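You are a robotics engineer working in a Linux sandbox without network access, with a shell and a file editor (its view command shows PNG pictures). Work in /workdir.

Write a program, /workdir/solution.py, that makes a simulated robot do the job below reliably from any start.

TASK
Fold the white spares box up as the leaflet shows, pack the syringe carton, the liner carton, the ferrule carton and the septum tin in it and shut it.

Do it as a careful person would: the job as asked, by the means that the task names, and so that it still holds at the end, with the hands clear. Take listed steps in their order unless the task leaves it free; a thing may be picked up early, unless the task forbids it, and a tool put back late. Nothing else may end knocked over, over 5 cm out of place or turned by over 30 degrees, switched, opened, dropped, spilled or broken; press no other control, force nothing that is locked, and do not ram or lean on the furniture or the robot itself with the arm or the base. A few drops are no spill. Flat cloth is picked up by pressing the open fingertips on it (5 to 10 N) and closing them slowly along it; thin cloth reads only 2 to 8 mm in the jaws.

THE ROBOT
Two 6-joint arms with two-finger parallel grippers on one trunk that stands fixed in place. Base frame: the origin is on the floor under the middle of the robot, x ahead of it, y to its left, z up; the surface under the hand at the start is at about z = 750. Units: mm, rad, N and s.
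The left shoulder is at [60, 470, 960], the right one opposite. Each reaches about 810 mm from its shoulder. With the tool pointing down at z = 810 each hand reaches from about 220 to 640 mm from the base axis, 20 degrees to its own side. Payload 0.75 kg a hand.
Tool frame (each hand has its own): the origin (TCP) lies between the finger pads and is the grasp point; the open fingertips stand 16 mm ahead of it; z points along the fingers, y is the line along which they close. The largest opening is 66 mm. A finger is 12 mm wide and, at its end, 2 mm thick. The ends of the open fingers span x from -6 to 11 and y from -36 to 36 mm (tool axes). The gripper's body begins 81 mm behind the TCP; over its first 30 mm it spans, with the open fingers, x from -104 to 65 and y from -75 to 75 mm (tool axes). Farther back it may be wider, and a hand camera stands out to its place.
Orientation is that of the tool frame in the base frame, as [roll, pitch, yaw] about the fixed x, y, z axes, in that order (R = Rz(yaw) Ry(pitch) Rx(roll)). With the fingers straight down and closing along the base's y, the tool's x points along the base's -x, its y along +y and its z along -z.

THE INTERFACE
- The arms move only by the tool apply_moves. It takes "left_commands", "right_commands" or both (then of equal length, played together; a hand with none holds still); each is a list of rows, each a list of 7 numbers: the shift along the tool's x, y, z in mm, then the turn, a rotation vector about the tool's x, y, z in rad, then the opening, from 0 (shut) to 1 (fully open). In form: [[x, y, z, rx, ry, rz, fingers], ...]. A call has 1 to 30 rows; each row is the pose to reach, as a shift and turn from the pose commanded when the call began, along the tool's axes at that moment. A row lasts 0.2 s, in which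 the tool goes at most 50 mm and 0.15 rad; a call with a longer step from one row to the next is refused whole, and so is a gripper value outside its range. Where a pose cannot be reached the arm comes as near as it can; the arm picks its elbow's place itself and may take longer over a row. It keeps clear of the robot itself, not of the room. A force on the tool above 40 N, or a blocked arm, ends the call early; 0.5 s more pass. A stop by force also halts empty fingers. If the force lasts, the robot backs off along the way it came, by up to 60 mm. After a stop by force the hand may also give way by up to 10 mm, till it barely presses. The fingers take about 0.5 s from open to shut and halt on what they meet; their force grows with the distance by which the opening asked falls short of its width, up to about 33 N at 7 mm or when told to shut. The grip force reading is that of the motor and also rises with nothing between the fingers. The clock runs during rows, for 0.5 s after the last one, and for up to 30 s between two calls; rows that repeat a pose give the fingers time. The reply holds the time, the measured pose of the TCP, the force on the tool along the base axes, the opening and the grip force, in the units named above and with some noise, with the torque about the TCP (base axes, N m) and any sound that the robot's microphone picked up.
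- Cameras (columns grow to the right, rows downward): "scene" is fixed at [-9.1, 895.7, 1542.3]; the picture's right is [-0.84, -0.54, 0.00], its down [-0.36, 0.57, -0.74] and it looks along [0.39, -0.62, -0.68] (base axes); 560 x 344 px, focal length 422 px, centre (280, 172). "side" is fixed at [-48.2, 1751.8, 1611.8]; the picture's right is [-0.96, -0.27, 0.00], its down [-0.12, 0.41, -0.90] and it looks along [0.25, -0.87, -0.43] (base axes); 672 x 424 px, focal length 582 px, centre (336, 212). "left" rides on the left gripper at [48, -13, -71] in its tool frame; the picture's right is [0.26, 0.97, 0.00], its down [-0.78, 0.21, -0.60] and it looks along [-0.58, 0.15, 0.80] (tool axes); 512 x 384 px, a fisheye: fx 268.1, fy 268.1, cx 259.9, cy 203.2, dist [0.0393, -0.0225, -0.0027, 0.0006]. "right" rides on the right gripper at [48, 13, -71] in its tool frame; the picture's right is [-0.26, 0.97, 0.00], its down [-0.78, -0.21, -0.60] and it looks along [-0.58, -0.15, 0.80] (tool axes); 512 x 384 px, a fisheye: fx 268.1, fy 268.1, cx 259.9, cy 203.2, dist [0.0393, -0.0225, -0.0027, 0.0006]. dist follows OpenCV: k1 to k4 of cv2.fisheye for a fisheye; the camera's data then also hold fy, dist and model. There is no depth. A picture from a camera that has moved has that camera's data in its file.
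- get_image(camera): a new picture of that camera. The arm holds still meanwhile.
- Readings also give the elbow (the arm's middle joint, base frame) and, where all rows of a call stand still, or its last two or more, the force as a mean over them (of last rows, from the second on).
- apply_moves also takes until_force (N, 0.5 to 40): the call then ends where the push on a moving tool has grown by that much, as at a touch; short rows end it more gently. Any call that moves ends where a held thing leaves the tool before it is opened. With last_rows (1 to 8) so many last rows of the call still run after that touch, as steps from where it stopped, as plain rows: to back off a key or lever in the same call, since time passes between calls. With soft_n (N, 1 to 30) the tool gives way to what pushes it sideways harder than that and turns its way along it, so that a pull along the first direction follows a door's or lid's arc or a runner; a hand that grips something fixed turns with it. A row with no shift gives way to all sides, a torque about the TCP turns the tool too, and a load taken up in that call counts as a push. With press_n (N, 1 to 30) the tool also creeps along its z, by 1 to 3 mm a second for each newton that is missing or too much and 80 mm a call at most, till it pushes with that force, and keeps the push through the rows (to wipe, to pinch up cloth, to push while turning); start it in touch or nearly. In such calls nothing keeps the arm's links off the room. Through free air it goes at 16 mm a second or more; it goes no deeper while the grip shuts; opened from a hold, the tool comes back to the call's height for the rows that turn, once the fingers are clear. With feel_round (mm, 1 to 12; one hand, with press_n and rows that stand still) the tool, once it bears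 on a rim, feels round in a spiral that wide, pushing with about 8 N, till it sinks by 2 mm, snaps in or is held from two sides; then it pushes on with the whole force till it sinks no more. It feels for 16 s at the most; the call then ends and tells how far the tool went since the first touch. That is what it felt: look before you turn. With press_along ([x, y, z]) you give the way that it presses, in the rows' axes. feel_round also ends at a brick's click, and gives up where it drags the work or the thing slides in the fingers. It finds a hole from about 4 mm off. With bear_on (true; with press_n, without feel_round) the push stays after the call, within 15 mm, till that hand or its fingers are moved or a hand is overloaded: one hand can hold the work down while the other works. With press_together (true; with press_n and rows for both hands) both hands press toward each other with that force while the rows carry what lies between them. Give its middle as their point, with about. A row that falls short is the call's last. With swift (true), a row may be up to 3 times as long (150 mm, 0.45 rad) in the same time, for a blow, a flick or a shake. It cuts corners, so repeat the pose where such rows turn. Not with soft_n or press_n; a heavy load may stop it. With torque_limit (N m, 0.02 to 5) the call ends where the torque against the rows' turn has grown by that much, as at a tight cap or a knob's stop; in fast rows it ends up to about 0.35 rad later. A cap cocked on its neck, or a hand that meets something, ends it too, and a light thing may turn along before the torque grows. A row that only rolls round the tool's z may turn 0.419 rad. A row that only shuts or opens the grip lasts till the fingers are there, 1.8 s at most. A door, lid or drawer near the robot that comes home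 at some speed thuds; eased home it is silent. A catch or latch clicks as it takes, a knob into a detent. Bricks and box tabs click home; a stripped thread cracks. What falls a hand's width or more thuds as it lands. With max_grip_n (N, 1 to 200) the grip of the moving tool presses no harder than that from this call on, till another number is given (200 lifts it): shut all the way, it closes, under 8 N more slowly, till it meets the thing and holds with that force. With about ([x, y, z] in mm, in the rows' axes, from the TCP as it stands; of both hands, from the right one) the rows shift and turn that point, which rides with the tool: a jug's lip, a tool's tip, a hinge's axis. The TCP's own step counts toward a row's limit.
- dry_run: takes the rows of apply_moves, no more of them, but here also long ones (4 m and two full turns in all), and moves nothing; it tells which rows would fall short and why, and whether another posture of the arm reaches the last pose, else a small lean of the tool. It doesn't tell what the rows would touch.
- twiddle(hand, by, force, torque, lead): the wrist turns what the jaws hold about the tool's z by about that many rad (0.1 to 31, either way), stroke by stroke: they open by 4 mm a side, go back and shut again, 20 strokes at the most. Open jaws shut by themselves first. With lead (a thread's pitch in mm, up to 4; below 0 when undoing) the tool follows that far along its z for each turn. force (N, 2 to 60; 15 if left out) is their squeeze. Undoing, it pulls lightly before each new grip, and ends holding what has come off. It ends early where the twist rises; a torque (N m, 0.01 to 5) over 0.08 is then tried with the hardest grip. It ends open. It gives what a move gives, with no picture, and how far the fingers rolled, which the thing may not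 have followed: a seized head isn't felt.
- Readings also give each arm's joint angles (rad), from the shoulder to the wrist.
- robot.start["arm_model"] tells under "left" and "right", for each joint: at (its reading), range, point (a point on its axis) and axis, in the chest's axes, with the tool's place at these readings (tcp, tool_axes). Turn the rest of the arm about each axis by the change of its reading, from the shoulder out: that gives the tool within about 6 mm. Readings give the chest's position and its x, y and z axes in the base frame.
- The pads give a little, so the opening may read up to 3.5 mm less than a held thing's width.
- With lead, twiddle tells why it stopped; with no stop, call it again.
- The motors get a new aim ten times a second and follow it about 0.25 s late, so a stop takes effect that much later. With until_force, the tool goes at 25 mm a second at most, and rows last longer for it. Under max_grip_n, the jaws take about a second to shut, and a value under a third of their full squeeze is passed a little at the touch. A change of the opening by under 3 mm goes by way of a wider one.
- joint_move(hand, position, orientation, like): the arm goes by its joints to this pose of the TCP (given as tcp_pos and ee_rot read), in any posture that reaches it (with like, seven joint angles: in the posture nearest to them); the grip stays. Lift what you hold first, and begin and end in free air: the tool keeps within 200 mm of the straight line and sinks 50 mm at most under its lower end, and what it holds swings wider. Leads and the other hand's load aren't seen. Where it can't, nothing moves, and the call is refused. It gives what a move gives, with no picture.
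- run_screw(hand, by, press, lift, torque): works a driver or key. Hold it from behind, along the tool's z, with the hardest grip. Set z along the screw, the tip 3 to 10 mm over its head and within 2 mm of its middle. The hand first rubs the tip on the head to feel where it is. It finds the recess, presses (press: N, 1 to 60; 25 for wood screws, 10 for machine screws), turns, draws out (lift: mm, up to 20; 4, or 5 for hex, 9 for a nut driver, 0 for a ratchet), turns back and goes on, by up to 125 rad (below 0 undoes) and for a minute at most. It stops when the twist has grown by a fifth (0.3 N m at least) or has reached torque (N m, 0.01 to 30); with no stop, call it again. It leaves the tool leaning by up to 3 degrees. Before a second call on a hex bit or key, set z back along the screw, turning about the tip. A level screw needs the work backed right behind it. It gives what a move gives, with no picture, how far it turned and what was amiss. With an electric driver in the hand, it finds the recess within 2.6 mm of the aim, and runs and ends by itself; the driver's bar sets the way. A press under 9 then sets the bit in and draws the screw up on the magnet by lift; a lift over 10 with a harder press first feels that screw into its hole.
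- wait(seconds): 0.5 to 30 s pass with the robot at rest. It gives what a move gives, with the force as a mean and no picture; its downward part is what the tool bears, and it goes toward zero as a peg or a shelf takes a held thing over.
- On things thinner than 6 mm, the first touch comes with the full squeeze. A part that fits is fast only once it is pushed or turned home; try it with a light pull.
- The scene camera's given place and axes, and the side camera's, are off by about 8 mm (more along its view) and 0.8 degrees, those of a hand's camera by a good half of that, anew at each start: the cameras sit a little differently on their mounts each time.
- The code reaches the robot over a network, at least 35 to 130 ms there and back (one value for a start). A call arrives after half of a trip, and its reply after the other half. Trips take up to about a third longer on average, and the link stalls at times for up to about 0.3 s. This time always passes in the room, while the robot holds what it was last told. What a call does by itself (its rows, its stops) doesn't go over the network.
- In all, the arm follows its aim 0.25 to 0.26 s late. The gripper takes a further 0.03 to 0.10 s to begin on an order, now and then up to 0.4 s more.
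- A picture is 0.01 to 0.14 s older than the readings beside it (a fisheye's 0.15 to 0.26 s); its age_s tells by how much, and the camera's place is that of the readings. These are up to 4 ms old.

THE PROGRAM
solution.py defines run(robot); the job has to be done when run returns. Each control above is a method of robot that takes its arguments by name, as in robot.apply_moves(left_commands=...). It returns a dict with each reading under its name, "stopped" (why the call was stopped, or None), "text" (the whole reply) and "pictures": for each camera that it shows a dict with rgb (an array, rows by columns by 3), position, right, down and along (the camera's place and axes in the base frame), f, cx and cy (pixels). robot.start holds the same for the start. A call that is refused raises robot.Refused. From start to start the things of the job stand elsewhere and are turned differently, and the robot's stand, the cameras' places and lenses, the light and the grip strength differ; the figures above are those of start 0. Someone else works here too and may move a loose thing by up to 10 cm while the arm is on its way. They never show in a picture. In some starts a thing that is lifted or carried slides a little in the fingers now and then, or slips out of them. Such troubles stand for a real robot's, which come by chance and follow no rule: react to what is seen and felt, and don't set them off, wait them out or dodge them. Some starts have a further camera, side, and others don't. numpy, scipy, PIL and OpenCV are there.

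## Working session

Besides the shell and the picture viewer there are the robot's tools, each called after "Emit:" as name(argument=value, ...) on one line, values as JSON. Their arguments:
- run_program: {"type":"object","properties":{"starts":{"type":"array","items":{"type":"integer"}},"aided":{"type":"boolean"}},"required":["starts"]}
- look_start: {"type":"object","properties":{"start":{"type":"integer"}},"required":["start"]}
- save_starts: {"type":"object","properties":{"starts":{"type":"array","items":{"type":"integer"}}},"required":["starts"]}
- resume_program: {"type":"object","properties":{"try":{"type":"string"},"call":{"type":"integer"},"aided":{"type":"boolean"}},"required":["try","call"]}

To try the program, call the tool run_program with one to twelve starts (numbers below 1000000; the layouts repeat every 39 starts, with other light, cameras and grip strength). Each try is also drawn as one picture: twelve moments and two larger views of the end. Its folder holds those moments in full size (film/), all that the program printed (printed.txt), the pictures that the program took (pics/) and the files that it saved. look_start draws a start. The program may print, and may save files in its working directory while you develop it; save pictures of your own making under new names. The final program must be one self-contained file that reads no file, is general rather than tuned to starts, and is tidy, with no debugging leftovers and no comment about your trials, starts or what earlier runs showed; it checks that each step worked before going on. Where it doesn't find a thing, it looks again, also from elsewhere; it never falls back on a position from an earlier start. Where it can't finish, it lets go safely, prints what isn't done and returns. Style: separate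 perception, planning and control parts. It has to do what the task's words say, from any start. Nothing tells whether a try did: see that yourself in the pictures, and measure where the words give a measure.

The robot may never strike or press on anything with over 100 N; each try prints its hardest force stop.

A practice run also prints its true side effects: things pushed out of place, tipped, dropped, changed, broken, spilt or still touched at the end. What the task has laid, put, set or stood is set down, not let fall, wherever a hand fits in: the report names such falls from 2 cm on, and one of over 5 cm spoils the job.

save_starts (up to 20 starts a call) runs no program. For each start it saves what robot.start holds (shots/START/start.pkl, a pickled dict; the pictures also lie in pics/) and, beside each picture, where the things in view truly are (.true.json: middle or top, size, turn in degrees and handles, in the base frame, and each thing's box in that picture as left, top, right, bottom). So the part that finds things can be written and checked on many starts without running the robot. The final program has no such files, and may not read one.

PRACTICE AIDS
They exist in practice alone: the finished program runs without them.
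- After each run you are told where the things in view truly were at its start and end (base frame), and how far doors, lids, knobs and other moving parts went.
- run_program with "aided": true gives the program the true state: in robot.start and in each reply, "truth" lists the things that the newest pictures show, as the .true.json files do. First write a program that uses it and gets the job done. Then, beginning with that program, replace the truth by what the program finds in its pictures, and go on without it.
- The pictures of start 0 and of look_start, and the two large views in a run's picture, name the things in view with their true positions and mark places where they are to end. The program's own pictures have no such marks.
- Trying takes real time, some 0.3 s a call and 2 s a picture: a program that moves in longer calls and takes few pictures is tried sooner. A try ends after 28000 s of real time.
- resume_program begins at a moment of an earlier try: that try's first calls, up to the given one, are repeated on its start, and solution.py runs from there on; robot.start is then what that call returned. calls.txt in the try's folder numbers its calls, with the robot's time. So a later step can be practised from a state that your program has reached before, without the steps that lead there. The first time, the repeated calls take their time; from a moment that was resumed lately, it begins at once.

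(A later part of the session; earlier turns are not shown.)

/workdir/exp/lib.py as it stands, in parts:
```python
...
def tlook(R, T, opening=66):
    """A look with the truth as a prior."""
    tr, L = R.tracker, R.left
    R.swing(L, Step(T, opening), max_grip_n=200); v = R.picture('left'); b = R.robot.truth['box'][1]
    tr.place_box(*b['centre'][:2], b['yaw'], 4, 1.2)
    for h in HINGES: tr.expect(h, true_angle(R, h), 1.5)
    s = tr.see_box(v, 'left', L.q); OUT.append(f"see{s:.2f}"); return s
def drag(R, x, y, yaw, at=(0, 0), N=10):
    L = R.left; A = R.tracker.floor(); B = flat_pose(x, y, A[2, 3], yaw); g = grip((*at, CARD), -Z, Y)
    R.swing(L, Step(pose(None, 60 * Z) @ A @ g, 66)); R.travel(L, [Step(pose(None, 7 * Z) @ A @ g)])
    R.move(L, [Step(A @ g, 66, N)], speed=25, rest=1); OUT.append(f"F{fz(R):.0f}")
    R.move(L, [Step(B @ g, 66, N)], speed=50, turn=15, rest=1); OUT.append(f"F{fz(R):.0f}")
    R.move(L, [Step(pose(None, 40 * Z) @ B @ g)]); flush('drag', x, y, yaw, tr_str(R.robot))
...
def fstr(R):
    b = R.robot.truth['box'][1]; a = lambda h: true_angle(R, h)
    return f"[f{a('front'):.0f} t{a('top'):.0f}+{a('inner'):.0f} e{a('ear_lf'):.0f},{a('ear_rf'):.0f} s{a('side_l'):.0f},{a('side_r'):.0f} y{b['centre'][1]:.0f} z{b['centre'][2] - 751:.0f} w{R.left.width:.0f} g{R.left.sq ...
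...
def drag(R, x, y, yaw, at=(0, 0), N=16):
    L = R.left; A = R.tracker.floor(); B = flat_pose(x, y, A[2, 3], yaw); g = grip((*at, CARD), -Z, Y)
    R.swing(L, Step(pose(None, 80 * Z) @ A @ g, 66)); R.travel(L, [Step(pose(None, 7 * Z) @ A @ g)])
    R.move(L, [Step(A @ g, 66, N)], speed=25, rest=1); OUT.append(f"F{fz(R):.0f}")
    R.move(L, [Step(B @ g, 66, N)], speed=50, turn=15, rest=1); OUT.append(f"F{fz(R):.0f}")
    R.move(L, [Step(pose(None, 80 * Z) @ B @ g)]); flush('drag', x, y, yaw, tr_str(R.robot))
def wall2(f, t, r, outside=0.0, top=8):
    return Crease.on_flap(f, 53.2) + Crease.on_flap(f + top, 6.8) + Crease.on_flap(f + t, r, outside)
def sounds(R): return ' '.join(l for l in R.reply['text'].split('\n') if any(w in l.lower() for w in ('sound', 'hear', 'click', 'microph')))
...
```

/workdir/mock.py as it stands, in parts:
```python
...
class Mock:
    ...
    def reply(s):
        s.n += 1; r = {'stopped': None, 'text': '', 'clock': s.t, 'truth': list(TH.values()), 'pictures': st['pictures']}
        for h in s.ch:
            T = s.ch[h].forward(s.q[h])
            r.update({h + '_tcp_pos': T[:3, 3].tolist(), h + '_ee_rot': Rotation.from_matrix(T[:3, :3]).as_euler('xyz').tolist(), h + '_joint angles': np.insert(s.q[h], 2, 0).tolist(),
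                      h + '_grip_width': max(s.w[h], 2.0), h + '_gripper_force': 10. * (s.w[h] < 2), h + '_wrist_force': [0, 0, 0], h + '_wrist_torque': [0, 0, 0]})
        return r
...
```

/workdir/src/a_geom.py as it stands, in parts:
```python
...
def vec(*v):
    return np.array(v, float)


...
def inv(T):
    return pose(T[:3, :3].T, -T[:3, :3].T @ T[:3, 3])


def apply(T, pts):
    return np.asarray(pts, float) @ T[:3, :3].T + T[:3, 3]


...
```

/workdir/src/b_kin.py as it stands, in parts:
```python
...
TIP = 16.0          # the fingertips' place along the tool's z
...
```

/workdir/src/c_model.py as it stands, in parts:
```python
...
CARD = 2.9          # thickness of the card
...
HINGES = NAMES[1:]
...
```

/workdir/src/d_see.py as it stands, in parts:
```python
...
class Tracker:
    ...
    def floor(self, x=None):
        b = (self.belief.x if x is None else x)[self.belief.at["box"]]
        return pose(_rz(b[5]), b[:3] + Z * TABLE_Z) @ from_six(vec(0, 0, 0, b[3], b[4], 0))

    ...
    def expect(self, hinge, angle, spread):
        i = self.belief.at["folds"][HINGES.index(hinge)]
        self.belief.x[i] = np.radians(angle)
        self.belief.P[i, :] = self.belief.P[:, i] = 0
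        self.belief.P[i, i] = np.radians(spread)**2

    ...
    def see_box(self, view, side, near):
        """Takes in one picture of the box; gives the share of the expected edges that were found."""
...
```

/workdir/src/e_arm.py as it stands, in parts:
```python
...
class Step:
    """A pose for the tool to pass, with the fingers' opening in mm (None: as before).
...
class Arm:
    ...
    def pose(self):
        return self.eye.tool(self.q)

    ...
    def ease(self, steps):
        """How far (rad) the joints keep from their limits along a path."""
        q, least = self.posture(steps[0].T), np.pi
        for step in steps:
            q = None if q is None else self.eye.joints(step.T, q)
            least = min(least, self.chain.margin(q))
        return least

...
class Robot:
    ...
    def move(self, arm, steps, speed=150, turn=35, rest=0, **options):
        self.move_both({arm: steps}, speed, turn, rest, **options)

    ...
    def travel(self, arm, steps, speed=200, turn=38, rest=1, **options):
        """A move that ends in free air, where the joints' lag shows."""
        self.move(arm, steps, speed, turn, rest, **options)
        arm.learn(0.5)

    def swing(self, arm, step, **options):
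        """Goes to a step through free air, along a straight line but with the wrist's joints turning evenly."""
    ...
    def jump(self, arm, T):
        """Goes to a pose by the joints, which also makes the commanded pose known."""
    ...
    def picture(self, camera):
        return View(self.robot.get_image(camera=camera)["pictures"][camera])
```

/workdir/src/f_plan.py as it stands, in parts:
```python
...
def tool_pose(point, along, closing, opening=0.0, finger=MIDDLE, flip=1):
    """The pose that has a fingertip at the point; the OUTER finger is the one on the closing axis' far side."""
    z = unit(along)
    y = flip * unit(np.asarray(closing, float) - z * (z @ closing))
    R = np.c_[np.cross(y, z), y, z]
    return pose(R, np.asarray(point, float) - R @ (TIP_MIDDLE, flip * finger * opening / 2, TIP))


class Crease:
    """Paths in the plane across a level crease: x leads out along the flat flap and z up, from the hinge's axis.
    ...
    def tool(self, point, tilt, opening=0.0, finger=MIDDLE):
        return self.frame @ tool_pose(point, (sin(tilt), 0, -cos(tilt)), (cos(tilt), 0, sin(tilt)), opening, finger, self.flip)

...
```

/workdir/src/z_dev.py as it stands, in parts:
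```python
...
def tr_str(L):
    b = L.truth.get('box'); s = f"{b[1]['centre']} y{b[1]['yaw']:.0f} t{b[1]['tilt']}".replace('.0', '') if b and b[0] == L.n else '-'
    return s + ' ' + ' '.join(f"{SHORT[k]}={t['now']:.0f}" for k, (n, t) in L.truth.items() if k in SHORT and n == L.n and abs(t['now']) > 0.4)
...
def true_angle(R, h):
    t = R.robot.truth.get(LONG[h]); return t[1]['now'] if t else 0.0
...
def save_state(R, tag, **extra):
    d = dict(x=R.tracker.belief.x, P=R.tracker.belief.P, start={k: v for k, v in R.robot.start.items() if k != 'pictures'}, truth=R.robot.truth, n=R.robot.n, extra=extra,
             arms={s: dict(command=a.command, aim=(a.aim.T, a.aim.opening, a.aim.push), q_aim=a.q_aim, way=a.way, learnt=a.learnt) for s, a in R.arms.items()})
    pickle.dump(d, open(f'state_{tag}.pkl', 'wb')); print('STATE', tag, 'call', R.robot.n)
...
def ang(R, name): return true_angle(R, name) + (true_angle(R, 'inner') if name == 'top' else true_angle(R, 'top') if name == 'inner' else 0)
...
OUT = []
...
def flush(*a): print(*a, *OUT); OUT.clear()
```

```bash
cd /workdir && cat src/d_see.py
```

```text
# =====================================================================================
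# Perception: one Gaussian belief over the arms' errors, the box's place and its folds
# =====================================================================================

class Belief:
    def __init__(self):
        self.x, self.P, self.at = np.zeros(0), np.zeros((0, 0)), {}

    def add(self, name, sigma):
        n, k = len(self.x), len(sigma)
        self.at[name] = np.arange(n, n + k)
        self.x = np.r_[self.x, np.zeros(k)]
        self.P = np.pad(self.P, (0, k))
        self.reset(name, 0.0, sigma)

    def reset(self, name, mean, sigma):
        i = self.at[name]
        self.x[i] = mean
        self.P[i, :] = self.P[:, i] = 0
        self.P[i, i] = np.square(sigma)

    def loosen(self, name, sigma):
        i = self.at[name]
        self.P[i, i] += np.square(sigma)

    def __getitem__(self, name):
        return self.x[self.at[name]]

    def sigma(self, name):
        return np.sqrt(np.diag(self.P)[self.at[name]])

    def solve(self, x, J, residual, noise, reach):
        """A robust step from x: the new mean, its covariance and the measurements' weights."""
        prior = np.linalg.inv(self.P)
        new, weight = x, np.ones(len(residual))
        for _ in range(6):
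            w = weight / noise**2
            H = prior + J.T @ (J * w[:, None])
            new = x + np.linalg.solve(H, J.T @ (w * residual) - prior @ (x - self.x))
            weight = 1 / (1 + ((residual - J @ (new - x)) / reach)**2)**2
        P = np.linalg.inv(H)
        return new, (P + P.T) / 2, weight


class HandEye:
    """How a hand and its camera truly lie, given the readings: joint offsets, sag and mount."""

    def __init__(self, belief, chain, side):
        self.belief, self.chain, self.side = belief, chain, side
        s = 1 if side == "left" else -1
        axes = [[s * 0.2568, -0.7751, -0.5773], [0.9665, s * 0.206, s * 0.1532], [0, -0.5973, 0.802]]
        self.mount = pose(Rotation.from_matrix(axes).as_matrix(), (48.1, -s * 12.85, -71.1))
        belief.add(side + " joints", [0.01, 0.012, 0.012, 0.04, 0.04, 0.04, 0.002, 0.003])
        belief.add(side + " base", [3, 3, 1.5])
        belief.add(side + " mount", [2.2, 2.2, 5, 0.005, 0.005, 0.005])

    def loads(self, q):
        """Gravity's torque (N m) on the shoulder and the elbow."""
        elbow, wrist, turns = self.chain.frames(q)
        ahead = turns[0][:, 0]
        hand = wrist + 70 * turns[5][:, 2]
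        outer = 7.4 * (elbow + wrist) / 2 + 6.9 * hand
        about_elbow = (outer - 14.3 * elbow) @ ahead
        about_shoulder = about_elbow + 18.2 * (elbow - self.chain.shoulder) @ ahead
        return vec(about_shoulder, about_elbow) / 1000

    def _terms(self, q):
        """The joints' errors for each unknown."""
        terms = np.eye(6, 8)
        terms[1, 6], terms[2, 7] = self.loads(q) - (6.0, 2.6)
        return terms

    def tool(self, q, x=None):
        """The tool's true pose at the read joints q."""
        x, at = self.belief.x if x is None else x, self.belief.at
        return pose(None, x[at[self.side + " base"]]) @ self.chain.forward(q + self._terms(q) @ x[at[self.side + " joints"]])

    def joints(self, T, near):
        """The joints that are read when the tool truly has the pose T; None out of reach."""
        q = self.chain.inverse(pose(None, -self.belief[self.side + " base"]) @ T, near)
        return None if q is None else q - self._terms(q) @ self.belief[self.side + " joints"]

    def camera(self, q, x):
        """The poses of the tool and its camera at the read joints q."""
        at = self.belief.at
        tool = self.tool(q, x) @ from_six(x[at["play"]])
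        return tool, tool @ self.mount @ from_six(x[at[self.side + " mount"]])

    def twists(self, q, x):
        """For each block of unknowns the camera's twists about the base's origin."""
        tool, camera = self.camera(q, x)
        return {self.side + " joints": self.chain.jacobian(q, np.zeros(3)) @ self._terms(q),
                self.side + " base": np.eye(6, 3), "play": own_twists(tool), self.side + " mount": own_twists(camera)}


def own_twists(T):
    """Twists about the base's origin of shifts along and turns about a frame's own axes."""
    R, p = T[:3, :3], T[:3, 3]
    return np.block([[R, np.cross(p, R.T).T], [np.zeros((3, 3)), R]])


class Marks:
    """Short pieces of the creases, slots and cut edges of the blank."""

    def __init__(self, piece=19.0):
        rows = []
        for k, (name, p) in enumerate(PANELS.items()):
            joined = [c for c in PANELS.values() if c.parent == name] + ([p] if p.parent else [])
            for a, b, n in zip(p.outline, np.roll(p.outline, -1, 0), p.normals):
                crease = next((c for c in joined if max(abs((e - c.hinge[:2]) @ c.outward[:2]) for e in (a, b)) < 0.1), None)
                length = np.linalg.norm(b - a)
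                if (crease is None or crease is p) and length > 12:
                    cuts = np.linspace(2 / length, 1 - 2 / length, max(1, round(length / piece)) + 1)
                    rows += [(k, crease is p, *(a + (b - a) * s), *(a + (b - a) * t), *n) for s, t in zip(cuts, cuts[1:])]
        rows = np.array(rows, float)
        self.panel, self.crease = rows[:, 0].astype(int), rows[:, 1] > 0
        self.a, self.b, self.normal = (np.c_[rows[:, i:i + 2], np.zeros(len(rows))] for i in (2, 4, 6))
        self.parent = np.array([NAMES.index(PANELS[NAMES[k]].parent or "floor") for k in self.panel])
        self.carried = np.array([[carried_by(h, NAMES[k]) for h in HINGES] for k in self.panel])

    def seen_from(self, poses, eye):
        """Ends of every piece as it shows from a point, the width of its dark line (0: a plain edge)
        and whether the other panels leave it in sight."""
        stack = np.array([poses[n] for n in NAMES])
        R, origin = stack[self.panel, :3, :3], stack[self.panel, :3, 3]
        a, b, out = (np.einsum("nij,nj->ni", R, v) for v in (self.a + Z * CARD / 2, self.b + Z * CARD / 2, self.normal))
        a, b = a + origin, b + origin
        to_eye = eye - (a + b) / 2
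        to_eye /= np.linalg.norm(to_eye, axis=1)[:, None]
        own, other = R[:, :, 2], stack[self.parent, :3, 2]
        faces, other_faces, cut_faces = ((v * to_eye).sum(1) for v in (own, other, out))
        inside = self.crease & (faces > 0) & (other_faces > 0)
        outside = self.crease & (faces <= 0) & (other_faces <= 0)
        dark_cut = ~self.crease & (cut_faces > 0.35)
        middle = (own + other) / np.maximum(1 + (own * other).sum(1), 0.5)[:, None]
        rim = np.cross(b - a, to_eye)
        rim *= (np.sign((rim * out).sum(1)) / np.linalg.norm(rim, axis=1))[:, None]
        shift = np.where(self.crease[:, None], rim, own * np.sign(faces)[:, None])
        shift[inside], shift[outside], shift[dark_cut] = middle[inside], -0.8 * middle[outside], 0
        a, b = a + shift * CARD / 2, b + shift * CARD / 2
        width = np.where(inside, 5.0, np.where(dark_cut, CARD * cut_faces, 0.0))
        grazing = (np.abs(faces) < 0.12) | (outside & ((own * other).sum(1) > 0.9))
        return a, b, width, ~(hidden(a, eye, poses) | hidden(b, eye, poses) | grazing)


def hidden(points, eye, poses, margin=1.5):
    """Which points have a panel between them and the eye."""
    covered = np.zeros(len(points), bool)
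    distance = np.linalg.norm(points - eye, axis=1)
    for name, panel in PANELS.items():
        back = inv(poses[name] @ pose(None, Z * CARD / 2))
        p, e = apply(back, points), apply(back, eye)
        share = p[:, 2] / (p[:, 2] - e[2] + 1e-9)
        hit = p + share[:, None] * (e - p)
        covered |= (share * distance > 3) & (share < 1) & (np.abs(p[:, 2]) > 0.4) & (panel.outside(hit[:, :2]) < margin)
    return covered


class EdgeImage:
    """Responses of a picture to dark lines and plain edges, across given pieces of line."""

    STEP = 0.5

    def __init__(self, view):
        self.view = view
        rgb = view.rgb.astype(np.float32)
        self.log = np.log(rgb + 8)
        bright = np.percentile(rgb.max(2), 85)
        dark = ndimage.binary_opening(rgb.max(2) < 0.36 * bright, iterations=3)
        clear = ~ndimage.binary_dilation(dark, iterations=4)
        clear[:3], clear[-3:], clear[:, :3], clear[:, -3:] = False, False, False, False
        self.clear = clear.astype(np.float32)

    def respond(self, line, normal, width, reach):
        """line: pixels along each piece. Gives the offsets and the response at each of them."""
        pad = 20
        offsets = np.arange(-np.ceil(reach / self.STEP) - pad, np.ceil(reach / self.STEP) + pad + 1) * self.STEP
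        px = line[:, :, None, :] + offsets[None, None, :, None] * normal[:, None, None, :]
        strips = self.view.sample(self.log, px)
        profile = 0.5 * (strips.mean(1) + np.median(strips, 1))
        grey = profile.mean(2)
        tint = profile - grey[..., None]
        response = np.zeros(grey.shape)
        scale = np.where(width > 0, np.clip(np.round(0.8 * width) / 2, 1.0, 4.0), 0.0)
        for s in np.unique(scale):
            k, sigma = scale == s, max(s, 1.0) / self.STEP
            if s > 0:
                response[k] = 2.5 * sigma**2 * ndimage.gaussian_filter1d(grey[k], sigma, 1, order=2)
            else:
                slope, hue = (ndimage.gaussian_filter1d(v[k], sigma, 1, order=1) for v in (grey, tint))
                response[k] = 2.0 * sigma * np.sqrt(slope**2 + 4 * (hue**2).sum(2))
        response *= self.view.sample(self.clear, px).min(1) > 0.99
        return offsets[pad:-pad], response[:, pad:-pad]


def best_peaks(offsets, response, spread, floor):
    """For each row the likeliest peak, given how far from zero it may lie: offset and height."""
    left, here, right = response[:, :-2], response[:, 1:-1], response[:, 2:]
    peak = (here > left) & (here >= right) & (here > floor) & (left > 0) & (right > 0)
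    score = peak * np.sqrt(np.clip(here, 0, 8 * floor)) * np.exp(-0.5 * (offsets[1:-1] / spread[:, None])**2)
    rows, k = np.arange(len(score)), score.argmax(1)
    a, b, c = left[rows, k], here[rows, k], right[rows, k]
    fine = 0.5 * (a - c) / np.minimum(a - 2 * b + c, -1e-9)
    found = score[rows, k] > 0.01 * np.sqrt(floor)
    return np.where(found, offsets[k + 1] + fine * (offsets[1] - offsets[0]), 0.0), b * found


class Tracker:
    """Fits the jointed model of the box and the fingers' outline to the hand cameras' pictures."""

    PLAY = [0.3, 0.3, 0.3, 0.002, 0.002, 0.002]

    def __init__(self, chains):
        self.belief = Belief()
        self.eyes = {side: HandEye(self.belief, chain, side) for side, chain in chains.items()}
        self.belief.add("play", self.PLAY)
        self.belief.add("box", [1, 1, 1, 1, 1, 1])
        self.belief.add("folds", np.full(len(HINGES), 1e-3))
        self.marks = Marks()
        self.used = None

    # ---- state

    def floor(self, x=None):
        b = (self.belief.x if x is None else x)[self.belief.at["box"]]
        return pose(_rz(b[5]), b[:3] + Z * TABLE_Z) @ from_six(vec(0, 0, 0, b[3], b[4], 0))

    def angles(self, x=None):
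        return dict(zip(HINGES, np.degrees((self.belief.x if x is None else x)[self.belief.at["folds"]])))

    def poses(self, x=None):
        return panel_poses(self.floor(x), self.angles(x))

    def place_box(self, x, y, yaw, mm, deg):
        self.belief.reset("box", [x, y, 0, 0, 0, np.radians(yaw)], [mm, mm, 0.7, 1e-3, 1e-3, np.radians(deg)])

    def box_may_move(self, mm, deg):
        self.belief.loosen("box", [mm, mm, 0, 0, 0, np.radians(deg)])

    def expect(self, hinge, angle, spread):
        i = self.belief.at["folds"][HINGES.index(hinge)]
        self.belief.x[i] = np.radians(angle)
        self.belief.P[i, :] = self.belief.P[:, i] = 0
        self.belief.P[i, i] = np.radians(spread)**2

    # ---- measurements

    def _joints(self, view, side, near):
        eye = self.eyes[side]
        return eye.chain.inverse(view.T @ inv(eye.mount), near)

    def _slopes(self, view, camera, points, normal):
        """Change of each point's pixel, along its normal, for a twist of the point (n x 6)."""
        base = view.project(points, camera)
        g = np.stack([((view.project(points + 0.01 * e, camera) - base) * normal).sum(1) for e in (X, Y, Z)], 1) / 0.01
        return np.c_[g, np.cross(points, g)]

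    def _predict(self, view, side, q, x):
        """The pieces in sight: pixels along them, normals, dark widths, pixels per mm and the Jacobian."""
        eye, at, m = self.eyes[side], self.belief.at, self.marks
        camera, poses = eye.camera(q, x)[1], self.poses(x)
        a, b, width, visible = m.seen_from(poses, camera[:3, 3])
        line = view.project(a[:, None] + (b - a)[:, None] * np.linspace(0.03, 0.97, 9)[None, :, None], camera)
        along = line[:, -1] - line[:, 0]
        length = np.linalg.norm(along, axis=1) + 1e-9
        normal = np.c_[-along[:, 1], along[:, 0]] / length[:, None]
        centre = line[:, 4]
        visible &= (length > 6) & (line.min((1, 2)) > 0) & (centre[:, 0] < view.width) & (centre[:, 1] < view.height)
        slopes = self._slopes(view, camera, (a + b) / 2, normal)
        zoom = np.linalg.norm(slopes[:, :3], axis=1)
        apart = centre[None] - centre[:, None]
        across, lengthwise = (np.abs((apart * v[:, None]).sum(2)) for v in (normal, along / length[:, None]))
        rival = (np.abs(normal @ normal.T) > 0.95) & (lengthwise < 0.55 * length[:, None]) & visible[None]
        rival &= across < np.maximum(3.5, 1.6 * width * zoom)[:, None]
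        np.fill_diagonal(rival, False)
        visible &= ~rival.any(1)
        J = np.zeros((len(a), len(x)))
        for block, twists in eye.twists(q, x).items():
            J[:, at[block]] = -slopes @ twists
        box = own_twists(poses["floor"])
        box[:3, :3] = np.eye(3)
        J[:, at["box"]] = slopes @ box
        for k, name in enumerate(HINGES):
            axis, point = poses[name][:3, :3] @ PANELS[name].axis, apply(poses[name], PANELS[name].hinge)
            J[:, at["folds"][k]] = m.carried[:, k] * (slopes @ np.r_[np.cross(point, axis), axis])
        k = np.flatnonzero(visible)
        return k, line[k], normal[k], width[k] * zoom[k], zoom[k], J[k]

    def see_box(self, view, side, near):
        """Takes in one picture of the box; gives the share of the expected edges that were found."""
        belief = self.belief
        belief.reset("play", 0.0, self.PLAY)
        image, q = EdgeImage(view), self._joints(view, side, near)
        x, P, share = belief.x.copy(), belief.P, 0.0
        for doubt in (1, 0.6, 0.35, 0.2, 0.1, 0.04, 0):
            k, line, normal, width, zoom, J = self._predict(view, side, q, x)
            clear = view.sample(image.clear, line).min(1) > 0.99
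            if clear.sum() < 6:
                return 0.0
            noise = np.hypot(np.where(width > 0, 0.5, 0.7), 0.45 * zoom)
            before, now = (np.sqrt(((J @ C) * J).sum(1)) for C in (belief.P, P))
            spread = np.minimum(np.sqrt((doubt * before)**2 + now**2 + noise**2), 20)
            offsets, response = image.respond(line, normal, width, 3 * spread.max())
            offset, height = best_peaks(offsets, response, 1.3 * spread, 0.018)
            ok = clear & (height > 0)
            reach = 2.5 * np.hypot(noise, 0.4 * doubt * before)
            trust = noise * np.sqrt(1 + 0.03 / np.maximum(height, 1e-3)) * (1 + 2 * doubt)
            x, P, weight = belief.solve(x, J[ok], offset[ok], trust[ok], reach[ok])
            share = (weight > 0.5).sum() / clear.sum()
        belief.x, belief.P = x, P
        self.used = (k[ok], line[ok], normal[ok], offset[ok], weight, line[clear & ~ok])
        return share

    def touch(self, side, q, point, height):
        """Takes in that a point of the tool lies at a height above the table."""
        belief, eye = self.belief, self.eyes[side]
        place = apply(eye.tool(q), point)
        J = np.zeros((1, len(belief.x)))
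        for block in (side + " joints", side + " base"):
            J[0, belief.at[block]] = np.r_[Z, np.cross(place, Z)] @ eye.twists(q, belief.x)[block]
        J[0, belief.at["box"][2]] = -1
        belief.x, belief.P, _ = belief.solve(belief.x, J, vec(self.floor()[2, 3] + height - place[2]), vec(0.4), 8.0)

    def see_fingers(self, view, side, opening):
        """Finds how the camera sits on its mount from the outline of the open fingers."""
        belief, eye = self.belief, self.eyes[side]
        at = belief.at[side + " mount"]
        grey = view.rgb.astype(np.float32).mean(2)
        x, P, good = belief.x.copy(), belief.P, 0
        for spread in (9, 5, 2.5, 1.2, 0.8):
            camera = eye.mount @ from_six(x[at])
            ends, centres = [], []
            for s in (-1, 1):
                corners = finger_corners(opening, s)
                seen = apply(inv(camera), corners)
                hull = cv2.convexHull((seen[:, :2] / seen[:, 2:]).astype(np.float32), returnPoints=False).ravel()
                for i, j in zip(hull, np.roll(hull, 1)):
                    if abs(i - j) == 4 or (abs(i - j) == 2 and max(i, j) < 4):
                        for t in np.linspace(0.1, 0.9, 6) if abs(i - j) == 4 else (0.3, 0.5, 0.7):
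                            ends.append([corners[i] + (corners[j] - corners[i]) * (t + d) for d in (-0.03, 0, 0.03)])
                            centres.append(corners.mean(0))
            ends = np.array(ends)
            line = view.project(ends, camera)
            normal = (line[:, 2] - line[:, 0]) @ [[0, 1], [-1, 0]]
            normal *= (np.sign(((line[:, 1] - view.project(centres, camera)) * normal).sum(1))
                       / np.linalg.norm(normal, axis=1))[:, None]
            offsets = np.arange(-3 * spread - 3, 3 * spread + 3.1, 0.25)
            profile = view.sample(grey, line[:, :, None] + offsets[None, None, :, None] * normal[:, None, None]).mean(1)
            response = ndimage.gaussian_filter1d(profile, 3, 1, order=1) * (np.roll(profile, 10, 1) < 75)
            offset, height = best_peaks(offsets, response, np.full(len(line), 1.5 * spread), 3.0)
            ok = height > 0
            J = np.zeros((len(line), len(x)))
            J[:, at] = -self._slopes(view, camera, ends[:, 1], normal) @ own_twists(camera)
            x, P, weight = belief.solve(x, J[ok], offset[ok], np.full(ok.sum(), 0.3 + 0.1 * spread), 1.2 * spread)
            good = (weight > 0.6).sum() / len(line)
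        if good > 0.7:
            belief.x, belief.P = x, P
        return good > 0.7

    def find_blank(self, view, side, near):
        """Searches a picture for the creases of the flat blank; gives how clearly they stand out."""
        camera = self.eyes[side].camera(self._joints(view, side, near), self.belief.x)[1]
        cell, corner = 2.0, vec(0, -300)
        grid = np.stack(np.meshgrid(np.arange(420), np.arange(580), indexing="ij"), -1) * cell + corner
        px = view.project(np.dstack([grid, np.full(grid.shape[:2], TABLE_Z + CARD)]), camera)
        image = EdgeImage(view)
        grey, clear = view.sample(image.log.mean(2), px), view.sample(image.clear, px) > 0.99
        rough = ndimage.uniform_filter(np.abs(grey - ndimage.gaussian_filter(grey, 3)), 11)
        best = (-np.inf,)
        pieces = [(a[:2], b[:2]) for a, b, c in zip(self.marks.a, self.marks.b, self.marks.crease) if c]
        for yaw in np.arange(-45, 60, 1.5):
            turn = rot(Z, yaw)[:2, :2]
            level = cv2.getRotationMatrix2D((290, 210), -yaw, 1.0)
            score = 0
            g, ok = (cv2.warpAffine(v.astype(np.float32), level, (580, 420), borderValue=0) for v in (grey, clear & (rough < 0.06)))
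            for axis in (0, 1):
                sigma = [5.0, 5.0]
                sigma[axis] = 1.5
                ridge = np.clip(ndimage.gaussian_filter(g, sigma, order=[2 * (axis == 0), 2 * (axis == 1)]), -0.006, 0.006)
                ridge = ndimage.maximum_filter1d(ridge * ndimage.minimum_filter(ok > 0.99, 7), 3, axis)
                template = np.zeros((151, 341), np.float32)
                for a, b in pieces:
                    if abs(a[axis] - b[axis]) < 1:
                        cv2.line(template, *[tuple(np.round(e[::-1] / cell + (170, 75)).astype(int)) for e in (a, b)], 1.0)
                score = score + cv2.filter2D(ridge.astype(np.float32), -1, template, borderType=cv2.BORDER_CONSTANT)
            i, j = np.unravel_index(score.argmax(), score.shape)
            place = corner + cell * (vec(210, 290) + turn @ (vec(i, j) - (210, 290)))
            best = max(best, (float(score[i, j]), *place, yaw))
        self.place_box(*best[1:], 4.0, 1.5)
        return best[0]
```

```bash
cd /workdir && cat src/a_geom.py src/b_kin.py; cat dev.py; cat mock.py | head -80
```

```text
import numpy as np
import cv2
from scipy import ndimage
from scipy.optimize import least_squares
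from scipy.spatial.transform import Rotation

# =====================================================================================
# Geometry: poses are 4 x 4 matrices, lengths are in mm, angles in degrees unless noted
# =====================================================================================

X, Y, Z = np.eye(3)


def vec(*v):
    return np.array(v, float)


def unit(v):
    v = np.asarray(v, float)
    return v / np.linalg.norm(v)


def sin(deg):
    return np.sin(np.radians(deg))


def cos(deg):
    return np.cos(np.radians(deg))


def rot(axis, deg):
    return Rotation.from_rotvec(unit(axis) * np.radians(deg)).as_matrix()


def pose(R=None, p=(0, 0, 0)):
    T = np.eye(4)
    if R is not None:
        T[:3, :3] = R
    T[:3, 3] = p
    return T


def inv(T):
    return pose(T[:3, :3].T, -T[:3, :3].T @ T[:3, 3])


def apply(T, pts):
    return np.asarray(pts, float) @ T[:3, :3].T + T[:3, 3]


def turn_about(point, axis, deg):
    R = rot(axis, deg)
    return pose(R, np.asarray(point, float) - R @ point)


def to_six(T):
    """Shift (mm) and rotation vector (rad) of a pose."""
    return np.r_[T[:3, 3], Rotation.from_matrix(T[:3, :3]).as_rotvec()]


def from_six(v):
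    return pose(Rotation.from_rotvec(v[3:6]).as_matrix(), v[:3])


def blend(A, B, t):
    """The pose that lies the share t of the way from A to B."""
    return A @ from_six(t * to_six(inv(A) @ B))


def flat_pose(x, y, z, yaw):
    return pose(rot(Z, yaw), (x, y, z))


def yaw_of(T):
    return np.degrees(np.arctan2(T[1, 0], T[0, 0]))


def wrap(deg, period=360.0):
    return (deg + period / 2) % period - period / 2


class View:
    """A picture with its lens and the pose of its camera (axes: right, down, along)."""

    def __init__(self, picture):
        self.rgb = np.asarray(picture["rgb"])
        self.height, self.width = self.rgb.shape[:2]
        axes = np.c_[picture["right"], picture["down"], picture["along"]]
        self.T = pose(Rotation.from_matrix(axes).as_matrix(), picture["position"])
        self.f = vec(picture["f"], picture.get("fy", picture["f"]))
        self.c = vec(picture["cx"], picture["cy"])
        self.fisheye = picture.get("model") == "fisheye"
        self.dist = np.asarray(picture.get("dist", np.zeros(5)), float)

    def _radius(self, theta):
        t2, k = theta * theta, self.dist
        return theta * (1 + t2 * (k[0] + t2 * (k[1] + t2 * (k[2] + t2 * k[3]))))

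    def pixels(self, pts):
        """Pixels of points given in the camera's frame."""
        pts = np.asarray(pts, float)
        if self.fisheye:
            r = np.hypot(pts[..., 0], pts[..., 1]) + 1e-9
            theta = np.arctan2(r, pts[..., 2])
            scale = np.where(theta < 1.35, self._radius(theta), 10.0) / r
            return pts[..., :2] * scale[..., None] * self.f + self.c
        xy = pts[..., :2] / np.maximum(pts[..., 2:], 1e-3)
        return xy * self.f + self.c

    def project(self, pts, T=None):
        return self.pixels(apply(inv(self.T if T is None else T), pts))

    def rays(self, px):
        """Unit rays of pixels in the camera's frame."""
        xy = (np.asarray(px, float) - self.c) / self.f
        if self.fisheye:
            r = np.linalg.norm(xy, axis=-1) + 1e-9
            table = np.linspace(0, 1.35, 400)
            theta = np.interp(r, self._radius(table), table)
            return np.concatenate([xy * (np.sin(theta) / r)[..., None], np.cos(theta)[..., None]], -1)
        d = np.concatenate([xy, np.ones(xy.shape[:-1] + (1,))], -1)
        return d / np.linalg.norm(d, axis=-1, keepdims=True)

    def on_level(self, px, z, T=None):
        """Points at height z that the pixels look at."""
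        T = self.T if T is None else T
        d = self.rays(px) @ T[:3, :3].T
        return T[:3, 3] + d * ((z - T[2, 3]) / np.minimum(d[..., 2], -1e-3))[..., None]

    def sample(self, image, px):
        px = np.asarray(px, np.float32)
        flat = px.reshape(-1, 2)
        n = len(flat)
        grid = np.zeros((-(-n // 1024) * 1024, 2), np.float32)
        grid[:n] = flat
        out = cv2.remap(image, grid.reshape(-1, 1024, 2), None, cv2.INTER_LINEAR)
        return out.reshape((-1,) + image.shape[2:])[:n].reshape(px.shape[:-1] + image.shape[2:])


# =====================================================================================
# Kinematics of one arm
# =====================================================================================

UPPER_ARM, ELBOW_OFFSET, FOREARM, WRIST_TO_TCP = 300.0, 60.0, 300.0, 199.8
TIP = 16.0          # the fingertips' place along the tool's z
FULL_OPENING = 66.0


def _ry(a):
    c, s = np.cos(a), np.sin(a)
    return np.array([[c, 0, s], [0, 1, 0], [-s, 0, c]])


def _rz(a):
    c, s = np.cos(a), np.sin(a)
    return np.array([[c, -s, 0], [s, c, 0], [0, 0, 1]])


class Chain:
    """Six joints (rad): waist, shoulder, elbow, forearm roll, wrist pitch, wrist roll."""

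    USED = [0, 1, 3, 4, 5, 6]

    def __init__(self, start, side):
        model = start["arm_model"][side]
        self.shoulder = np.add(start["chest position"], model["point"][1])
        self.limits = np.array(model["range"])[self.USED]
        mirror = np.sign(model["axis"][0][2])
        self.sign = vec(mirror, 1, 1, mirror, 1, mirror)

    def frames(self, q):
        """Elbow, wrist and the turn of every link."""
        a = q * self.sign
        R0 = _rz(a[0])
        R1 = R0 @ _ry(a[1])
        R2 = R1 @ _ry(a[2])
        R3 = R2 @ _rz(a[3])
        R4 = R3 @ _ry(a[4])
        elbow = self.shoulder + R1 @ vec(ELBOW_OFFSET, 0, UPPER_ARM)
        return elbow, elbow + FOREARM * R2[:, 2], (R0, R1, R2, R3, R4, R4 @ _rz(a[5]))

    def forward(self, q):
        _, wrist, turns = self.frames(q)
        return pose(turns[5], wrist + WRIST_TO_TCP * turns[5][:, 2])

    def jacobian(self, q, point):
        """Speed of a point of the hand (3 rows) and of its turn (3 rows) for each joint."""
        elbow, wrist, turns = self.frames(q)
        axes = np.array([R[:, k] for R, k in zip(turns, (2, 1, 1, 2, 1, 2))]) * self.sign[:, None]
        pivots = np.array([self.shoulder, self.shoulder, elbow, wrist, wrist, wrist])
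        return np.vstack([np.cross(axes, point - pivots).T, axes.T])

    def inverse(self, T, near):
        """The joints for a pose, in the posture nearest to the given one; None out of reach."""
        w = T[:3, 3] - WRIST_TO_TCP * T[:3, 2] - self.shoulder
        heading, r = np.arctan2(w[1], w[0]), np.hypot(w[0], w[1])
        upper, d = np.hypot(UPPER_ARM, ELBOW_OFFSET), np.linalg.norm(w)
        if d > upper + FOREARM - 1:
            return None
        skew = np.arctan2(ELBOW_OFFSET, UPPER_ARM)
        shoulder = np.arctan2(r, w[2]) - np.arccos((upper**2 + d * d - FOREARM**2) / (2 * upper * d)) - skew
        elbow = np.arccos((d * d - upper**2 - FOREARM**2) / (2 * upper * FOREARM)) + skew
        M = (_rz(heading) @ _ry(shoulder + elbow)).T @ T[:3, :3]
        options = []
        for s in (1, -1):
            a = vec(heading, shoulder, elbow, np.arctan2(s * M[1, 2], s * M[0, 2]),
                    s * np.arccos(np.clip(M[2, 2], -1, 1)), np.arctan2(s * M[2, 1], -s * M[2, 0]))
            q = a * self.sign
            options.append(near + (q - near + np.pi) % (2 * np.pi) - np.pi)
        return min(options, key=lambda q: np.abs(q - near).sum())

    def margin(self, q):
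        """How far (rad) the joints keep from their limits."""
        if q is None:
            return -1.0
        return float(np.min(np.minimum(q - self.limits[:, 0], self.limits[:, 1] - q)))
import sys,pickle,json,glob,time
for f in ('a_geom','b_kin','c_model','d_see'): exec(open(f'/workdir/src/{f}.py').read())
from PIL import Image
np.set_printoptions(suppress=True,linewidth=200)
def draw(tr,v,k=2,gain=True):
    im=cv2.resize(v.rgb,None,fx=k,fy=k,interpolation=cv2.INTER_CUBIC)
    P=lambda p:((np.asarray(p)+.5)*k-.5).round().astype(np.int32)
    ks,line,n,off,w,miss=tr.used
    for l,nn,o,ww in zip(line,n,off,w):
        cv2.polylines(im,[P(l[2:-2])],False,(0,200,0) if ww>.5 else (255,0,0))
        if ww<=.5:cv2.line(im,tuple(P(l[4])),tuple(P(l[4]+o*nn)),(255,0,0))
    for l in miss:cv2.polylines(im,[P(l[2:-2])],False,(0,0,255))
    return im
def sheet(ims,n,path='v/a.png'):
    h=max(i.shape[0] for i in ims);w=max(i.shape[1] for i in ims)
    W=np.zeros((h*(-(-len(ims)//n)),w*n,3),np.uint8)
    for k,i in enumerate(ims):W[k//n*h:k//n*h+i.shape[0],k%n*w:k%n*w+i.shape[1]]=i
    Image.fromarray(W).save(path)
def joints(r,h):return np.array(r[h+'_joint angles'])[Chain.USED]
"""Kinematic smoke test: python3 mock.py START"""
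import sys, os, pickle, copy, json, glob
import numpy as np
sys.path.insert(0, '/workdir'); from lay import things
S = int(sys.argv[1]); os.makedirs(f'/tmp/mock_start{S}', exist_ok=True); os.chdir(f'/tmp/mock_start{S}')
g = {'__name__': 'sol'}; exec(compile(open('/workdir/solution.py').read(), 'solution.py', 'exec'), g)
Rotation = g['Rotation']; st = pickle.load(open(f'/workdir/shots/{S % 39}/start.pkl', 'rb')); TH = things(S % 39)
class Mock:
    class Refused(Exception): pass
    def __init__(s):
        s.start = st; s.ch = {h: g['Chain'](st, h) for h in ('left', 'right')}
        s.q = {h: np.array(st[h + '_joint angles'])[g['Chain'].USED] for h in s.ch}; s.w = {h: 66. for h in s.ch}; s.t = 0; s.n = 0
        st['truth'] = list(TH.values())
    def reply(s):
        s.n += 1; r = {'stopped': None, 'text': '', 'clock': s.t, 'truth': list(TH.values()), 'pictures': st['pictures']}
        for h in s.ch:
            T = s.ch[h].forward(s.q[h])
            r.update({h + '_tcp_pos': T[:3, 3].tolist(), h + '_ee_rot': Rotation.from_matrix(T[:3, :3]).as_euler('xyz').tolist(), h + '_joint angles': np.insert(s.q[h], 2, 0).tolist(),
                      h + '_grip_width': max(s.w[h], 2.0), h + '_gripper_force': 10. * (s.w[h] < 2), h + '_wrist_force': [0, 0, 0], h + '_wrist_torque': [0, 0, 0]})
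        return r
    def apply_moves(s, **a):
        for h in s.ch:
            rows = a.get(h + '_commands'); T0 = s.ch[h].forward(s.q[h]); assert rows is None or 1 <= len(rows) <= 30
            for r in rows or []:
                q = s.ch[h].inverse(T0 @ g['from_six'](np.array(r[:6])), s.q[h]); assert q is not None
                if np.abs(q - s.q[h]).max() > 0.6: print('MOCK big joint step', h, (q - s.q[h]).round(2), q.round(2), file=sys.stderr)
                s.q[h] = q; s.w[h] = r[6] * 66
        s.t += 0.5 + 0.2 * max(len(a.get(h + '_commands') or []) for h in s.ch); return s.reply()
    def joint_move(s, hand, position, orientation, like):
        s.q[hand] = s.ch[hand].inverse(g['pose'](Rotation.from_euler('xyz', orientation).as_matrix(), position), np.array(like)[g['Chain'].USED]); s.t += 3; return s.reply()
    def get_image(s, camera): return {'pictures': st['pictures'], 'truth': list(TH.values())}
    def wait(s, seconds): return s.reply()
    def dry_run(s, **a): return s.reply()
b = TH['white spares box']; T = g['Tracker']
T.see_box = lambda *a, **k: 0.9; T.see_fingers = lambda *a: True
T.find_blank = lambda self, *a: self.place_box(*b['centre'][:2], b['yaw'], 1, 1) or 3.0
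m = Mock()
if g.get('RESUME'):
    d = pickle.load(open(g['RESUME'], 'rb')); m.q = {h: a['q_aim'].copy() for h, a in d['arms'].items()}
    for h, a in d['arms'].items(): m.q[h] = m.ch[h].inverse(a['command'], m.q[h])
    TH = {k: v[1] for k, v in d['truth'].items()}; m.start = m.reply()
g['run'](m); sys.stdout = sys.__stdout__
print('mock end', round(m.t), 's', m.n, 'calls'); os.system('grep -h TROUBLE more.txt 2>/dev/null; grep -h "cannot reach" more.txt | cut -c1-150')
```

```bash
cd /workdir && cat >> exp/lib.py <<'EOF'
def rsay(R, arm, B):
    T = inv(B) @ arm.pose; p = apply(T, (2.6, 0, TIP))
    return f"{arm.side[0]}({p[0]:.0f},{p[1]:.1f},{p[2]:.1f} F{np.round(R.reply[arm.side + '_wrist_force']).astype(int).tolist()})"
def flip_for(arm, make):
    return max((1, -1), key=lambda f: arm.ease(make(f)))
def rlook(R, arm, T, opening=66, truth=False):
    tr = R.tracker; R.swing(arm, Step(T, opening), max_grip_n=200); v = R.picture(arm.side)
    for h in HINGES: tr.expect(h, true_angle(R, h), 1.5)
    s = tr.see_box(v, arm.side, arm.q); OUT.append(f"see{s:.2f}"); return s
def FW(p):
    """crease coordinates of the front wall (x out, X along, z) to floor coordinates"""
    return vec(p[1], -81.5 - p[0], p[2] + CARD / 2)
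def two_arm_roll(R, r=32, XR=-55, XL=45, zdir=(0.28, 0.6, -0.75)):
    tr, L, Rt = R.tracker, R.left, R.right; B = tr.floor(); f0, t0 = true_angle(R, 'front'), ang(R, 'inner')
    pin = lambda z, N=0, f=1: Step(B @ tool_pose((XL, 10, CARD + z), (-.2, -.3, -1), Y, flip=f), 0, N)
    fl = flip_for(L, lambda f: [pin(0, 0, f)])
    R.swing(L, pin(90, 0, fl)); R.travel(L, [pin(7, 0, fl)], speed=100); R.move(L, [pin(0, 12, fl)], speed=25, rest=1); OUT.append(rsay(R, L, B))
    rt = lambda p, N=0, f=1: Step(B @ tool_pose(FW(p + XR * Y), zdir, X, flip=f), 0, N)
    at = lambda f, t, out=CARD / 2 + 3: wall2(f, t, r, out)
    fr = flip_for(Rt, lambda f: [rt(at(f0, t0), 0, f), rt(at(92, 130), 0, f)]); OUT.append(f"flips {fl} {fr} ease {Rt.ease([rt(at(f0, t0), 0, fr), rt(at(92, 130), 0, fr)]):.2f}")
    R.swing(Rt, rt(at(f0, t0) + vec(30, 0, 30), 0, fr)); R.travel(Rt, [rt(at(f0, t0, 14), 0, fr)], speed=60); OUT.append(fstr(R) + rsay(R, Rt, B))
    for part in (((f0, t0), (f0 + 5, t0 + 8)), (((f0 + 90) / 2, t0 + 16),), ((88, 95),), ((92, 110),), ((92, 122),), ((92, 132),)):
        R.move(Rt, [rt(at(f, t), 0, fr) for f, t in part], speed=40); OUT.append(f"{part[-1]}" + fstr(R) + rsay(R, Rt, B))
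    flush(); return B, rt, fr
def v_close(R, B, XL=48, z=24):
    L = R.left; lean = (-.36, 0, -1)
    v = lambda y, z, w, N=0, f=1: Step(B @ tool_pose((XL, y, z), lean, Y, flip=f), w, N)
    fl = flip_for(L, lambda f: [v(-60, 20, 66, 0, f)])
    R.move(L, [Step(pose(None, 75 * Z) @ L.aim.T, 0)]); OUT.append(fstr(R))
    R.swing(L, v(-57, 85, 66, 0, fl)); R.travel(L, [v(-57, z, 66, 0, fl)], speed=70); OUT.append(fstr(R))
    R.move(L, [v(-70, z, 34, 0, fl), v(-78, z, 16, 0, fl)], speed=30, rest=1); OUT.append(fstr(R))
    R.move(L, [v(-78.1, z, 0, 3, fl)], rest=3); OUT.append(fstr(R))
    R.move(L, [v(-78.1, z, 11, 3, fl)], rest=2); OUT.append(fstr(R)); flush()
    return v, fl
EOF
cat > exp/e29.py <<'EOF'
RESUME = '/workdir/runs/035_start0/state_c.pkl'
def experiment(R):
    tr, L, Rt = R.tracker, R.left, R.right; flip = R.extra['flip']
    drag(R, 365, 228, 0, at=(0, 10), N=20)
    tlook(R, Crease(tr.floor(), 'front', flip).tool((-30, 0, 140), 0)); flush(tr_str(R.robot))
    R.travel(L, [Step(pose(None, (60, 150, 40)) @ L.aim.T)])
    B = tr.floor(); P = lambda p, z, y, f: B @ tool_pose(p, z, y, flip=f)
    print([round(Rt.ease([Step(P((-55, -100, 90), (.28, .6, -.75), X, f))]), 2) for f in (1, -1)])
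    R.jump(Rt, P((-30, -200, 170), (.2, .45, -.85), X, 1)); R.move(Rt, [Rt.aim], rest=1)
    for p, z, y in (((-30, -190, 150), (.2, .45, -.85), X), ((-80, -150, 110), (.1, .6, -.75), (1, .3, 0)), ((0, -150, 110), (.4, .6, -.7), (1, -.8, 0)), ((-55, -120, 105), (.28, .6, -.75), X)):
        rlook(R, Rt, P(p, z, y, 1))
    flush(tr.belief['right joints'].round(3), tr.belief['right base'].round(1), tr.belief['box'].round(3)); save_state(R, 'cal', flip=flip)
    R.travel(Rt, [Step(P((-55, -170, 130), (.28, .6, -.75), X, 1), 0)])
    B, rt, fr = two_arm_roll(R); save_state(R, 'rolled', flip=flip)
    v, fl = v_close(R, B); save_state(R, 'v', flip=flip)
    p = wall2(92, 132, 32, 4.5)
    for k, N in enumerate((8, 14, 20, 26)):
        R.move(Rt, [rt(p - (k + 1) * 1.0 * Z, N, fr)], speed=20, rest=2); OUT.append(f"N{N}" + fstr(R) + rsay(R, Rt, B) + sounds(R))
    flush(); R.picture('left')
    R.move(Rt, [rt(p + vec(10, 0, 50), 0, fr)]); OUT.append(fstr(R))
    R.move(L, [v(-78, 24, 50, 0, fl)], rest=2); R.move(L, [v(-78, 100, 50, 0, fl)]); OUT.append(fstr(R)); flush()
EOF
./mk e29; python3 mock.py 0 2>&1 | grep -v "big joint"; cat /tmp/mock_start0/more.txt | cut -c1-300
```

```text
ok
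TROUBLE the right arm cannot reach [330. 215. 838.]
TROUBLE the right arm cannot reach [330. 215. 838.]
mock end 47 s 23 calls
drag 365 228 0 [384, 318, 751] y3 t0 side_l=83 front=51 ear_lf=87 inner=68 ear_lb=77 side_r=83 ear_rb=83 ear_rf=87 F0 F0
[384, 318, 751] y3 t0 side_l=83 front=51 ear_lf=87 inner=68 ear_lb=77 side_r=83 ear_rb=83 ear_rf=87 see0.90
[0.1, 0.07]
[0. 0. 0. 0. 0. 0. 0. 0.] [0. 0. 0.] [384.    318.      0.      0.      0.      0.052] see0.90 see0.90 see0.90 see0.90
STATE cal call 370
TROUBLE the right arm cannot reach [330. 215. 838.]
```

Emit:
resume_program(try="035_start0", call=350, aided=true)

```text
start 0: the program ran to its end; ended at 733 s after 37 calls; force stops 0; side effects: spares inner is still touched; spares right front ear is still touched; picture: runs/044_start0/film.png
truly, at the start (base frame, mm): white spares box middle [412.0, 257.0, 751.0], turned 0.0 degrees; syringe carton middle [466.0, -183.0, 764.0], turned -121.0 degrees; white spares box inside top [412.0, 259.0, 753.0], turned 0.0 degrees; liner carton middle [404.0, -131.0, 763.0], turned -126.0 degrees; ferrule carton middle [351.0, -59.0, 763.0], turned -119.0 degrees; septum tin middle [304.0, -132.0, 764.0], turned -123.0 degrees; grey picking tray middle [392.0, -135.0, 756.0], turned -123.0 degrees; white spares box left side middle [294.0, 257.0, 751.0], turned to 0.0 degrees (shut 90.0, open 0.0); white spares box front wall middle [413.0, 149.0, 751.0], turned to -0.0 degrees (shut 90.0, open 0.0); white spares box left front ear middle [295.0, 149.0, 751.0], turned to -0.0 degrees (shut 90.0, open 0.0); white spares box wall top middle [413.0, 119.0, 751.0], turned to -0.0 degrees (shut 90.0, open 0.0); white spares box inner wall middle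 [413.0, 90.0, 751.0], turned to -0.0 degrees (shut 90.0, open 0.0); white spares box back wall middle [412.0, 366.0, 751.0], turned to -0.0 degrees (shut 90.0, open 0.0); white spares box left back ear middle [294.0, 364.0, 751.0], turned to 0.0 degrees (shut 90.0, open 0.0); headspace cap middle [605.0, -64.0, 821.0], turned -90.0 degrees; white spares box right side middle [530.0, 258.0, 751.0], turned to 0.0 degrees (shut 90.0, open 0.0)
truly, at the end (base frame, mm): white spares box middle [363.0, 269.0, 809.0], turned 9.0 degrees; syringe carton middle [466.0, -183.0, 764.0], turned -121.0 degrees; white spares box inside top [363.0, 269.0, 811.0], turned 9.0 degrees; liner carton middle [404.0, -131.0, 763.0], turned -126.0 degrees; ferrule carton middle [351.0, -59.0, 763.0], turned -119.0 degrees; septum tin middle [304.0, -132.0, 764.0], turned -123.0 degrees; white spares box right front ear middle [445.0, 196.0, 771.0], turned to 74.3 degrees (shut 90.0, open 0.0); white spares box left front ear middle [312.0, 183.0, 773.0], turned to 86.0 degrees (shut 90.0, open 0.0); white spares box inner wall middle [380.0, 160.0, 778.0], turned to 103.1 degrees (shut 90.0, open 0.0); white spares box left side middle [274.0, 236.0, 828.0], turned to 86.4 degrees (shut 90.0, open 0.0); white spares box wall top middle [381.0, 155.0, 753.0], turned to 3.4 degrees (shut 90.0, open 0.0); white spares box front wall middle [376.0, 185.0, 752.0], turned to 45.9 degrees (shut 90.0, open 0.0); white spares box right side middle [463.0, 266.0, 827.0], turned to 76.4 degrees (shut 90.0, open 0.0); white spares box left back ear middle [293.0, 300.0, 888.0], turned to 76.6 degrees (shut 90.0, open 0.0); white spares box right back ear middle [426.0, 315.0, 889.0], turned to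 83.4 degrees (shut 90.0, open 0.0); vial cap middle [604.0, 157.0, 782.0], turned -90.0 degrees
truly, parts that move: white spares box left side turns from 90 (shut) to 0 (open) degrees: 0 at the start, 0 to 88.6 on the way, 86.4 at the end; white spares box front wall turns from 90 (shut) to 0 (open) degrees: -0 at the start, -0 to 80.1 on the way, 45.9 at the end; white spares box left front ear turns from 90 (shut) to 0 (open) degrees: -0 at the start, -0 to 90.4 on the way, 86 at the end; white spares box wall top turns from 90 (shut) to 0 (open) degrees: -0 at the start, -0 to 5.1 on the way, 3.4 at the end; white spares box inner wall turns from 90 (shut) to 0 (open) degrees: -0 at the start, -0 to 116.2 on the way, 103.1 at the end; white spares box back wall turns from 90 (shut) to 0 (open) degrees: -0 at the start, -1.8 to 0.1 on the way, -1.8 at the end; white spares box left back ear turns from 90 (shut) to 0 (open) degrees: 0 at the start, 0 to 76.6 on the way, 76.6 at the end; white spares box right side turns from 90 (shut) to 0 (open) degrees: 0 at the start, 0 to 88.5 on the way, 76.4 at the end
```

```bash
cd /workdir; cat $(ls -d runs/* | tail -1)/more.txt
```

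```text
drag 365 228 0 [372, 247, 751] y1 t0 side_l=83 front=49 ear_lf=87 inner=68 ear_lb=77 side_r=83 ear_rb=83 ear_rf=87 F11 F10
[372, 247, 751] y1 t0 side_l=83 front=49 ear_lf=87 inner=68 ear_lb=77 side_r=83 ear_rb=83 ear_rf=87 see0.95
[0.22, 0.43]
[-0.001 -0.    -0.    -0.    -0.006  0.053 -0.     0.   ] [0.4 1.  0. ] [373.056 247.865  -0.47    0.      0.      0.026] see0.96 see0.95 see0.84 see0.92
STATE cal call 371
l(42,9.7,3.4 F[3, 0, 13]) flips 1 1 ease 0.19 [f49 t0+68 e87,87 s83,83 y247 z0 w0 g26 F15]r(-55,-119.9,81.2 F[-6, -14, 3]) (53.8, 76.5)[f52 t0+75 e87,87 s83,83 y247 z0 w0 g26 F15]r(-55,-99.4,77.4 F[-8, -17, 3]) (69.4, 84.5)[f66 t1+84 e87,87 s83,83 y247 z0 w0 g26 F16]r(-54,-75.2,74.9 F[-6, -19, 2]) (88, 95)[f77 t3+101 e87,87 s83,83 y247 z0 w0 g26 F15]r(-54,-50.8,63.7 F[-8, -22, 3]) (92, 110)[f76 t4+105 e87,87 s83,83 y247 z0 w0 g26 F14]r(-55,-44.0,60.2 F[-6, -19, 6]) (92, 122)[f79 t4+107 e90,90 s85,85 y247 z0 w0 g26 F16]r(-55,-43.4,57.0 F[3, 8, 7]) (92, 132)[f80 t5+116 e89,89 s88,88 y247 z0 w0 g26 F16]r(-57,-48.9,50.8 F[8, 23, -4])
STATE rolled call 383
TROUBLE stopped in row 6 (left hand): the held thing left the tool; the commanded pose is now the measured one
```

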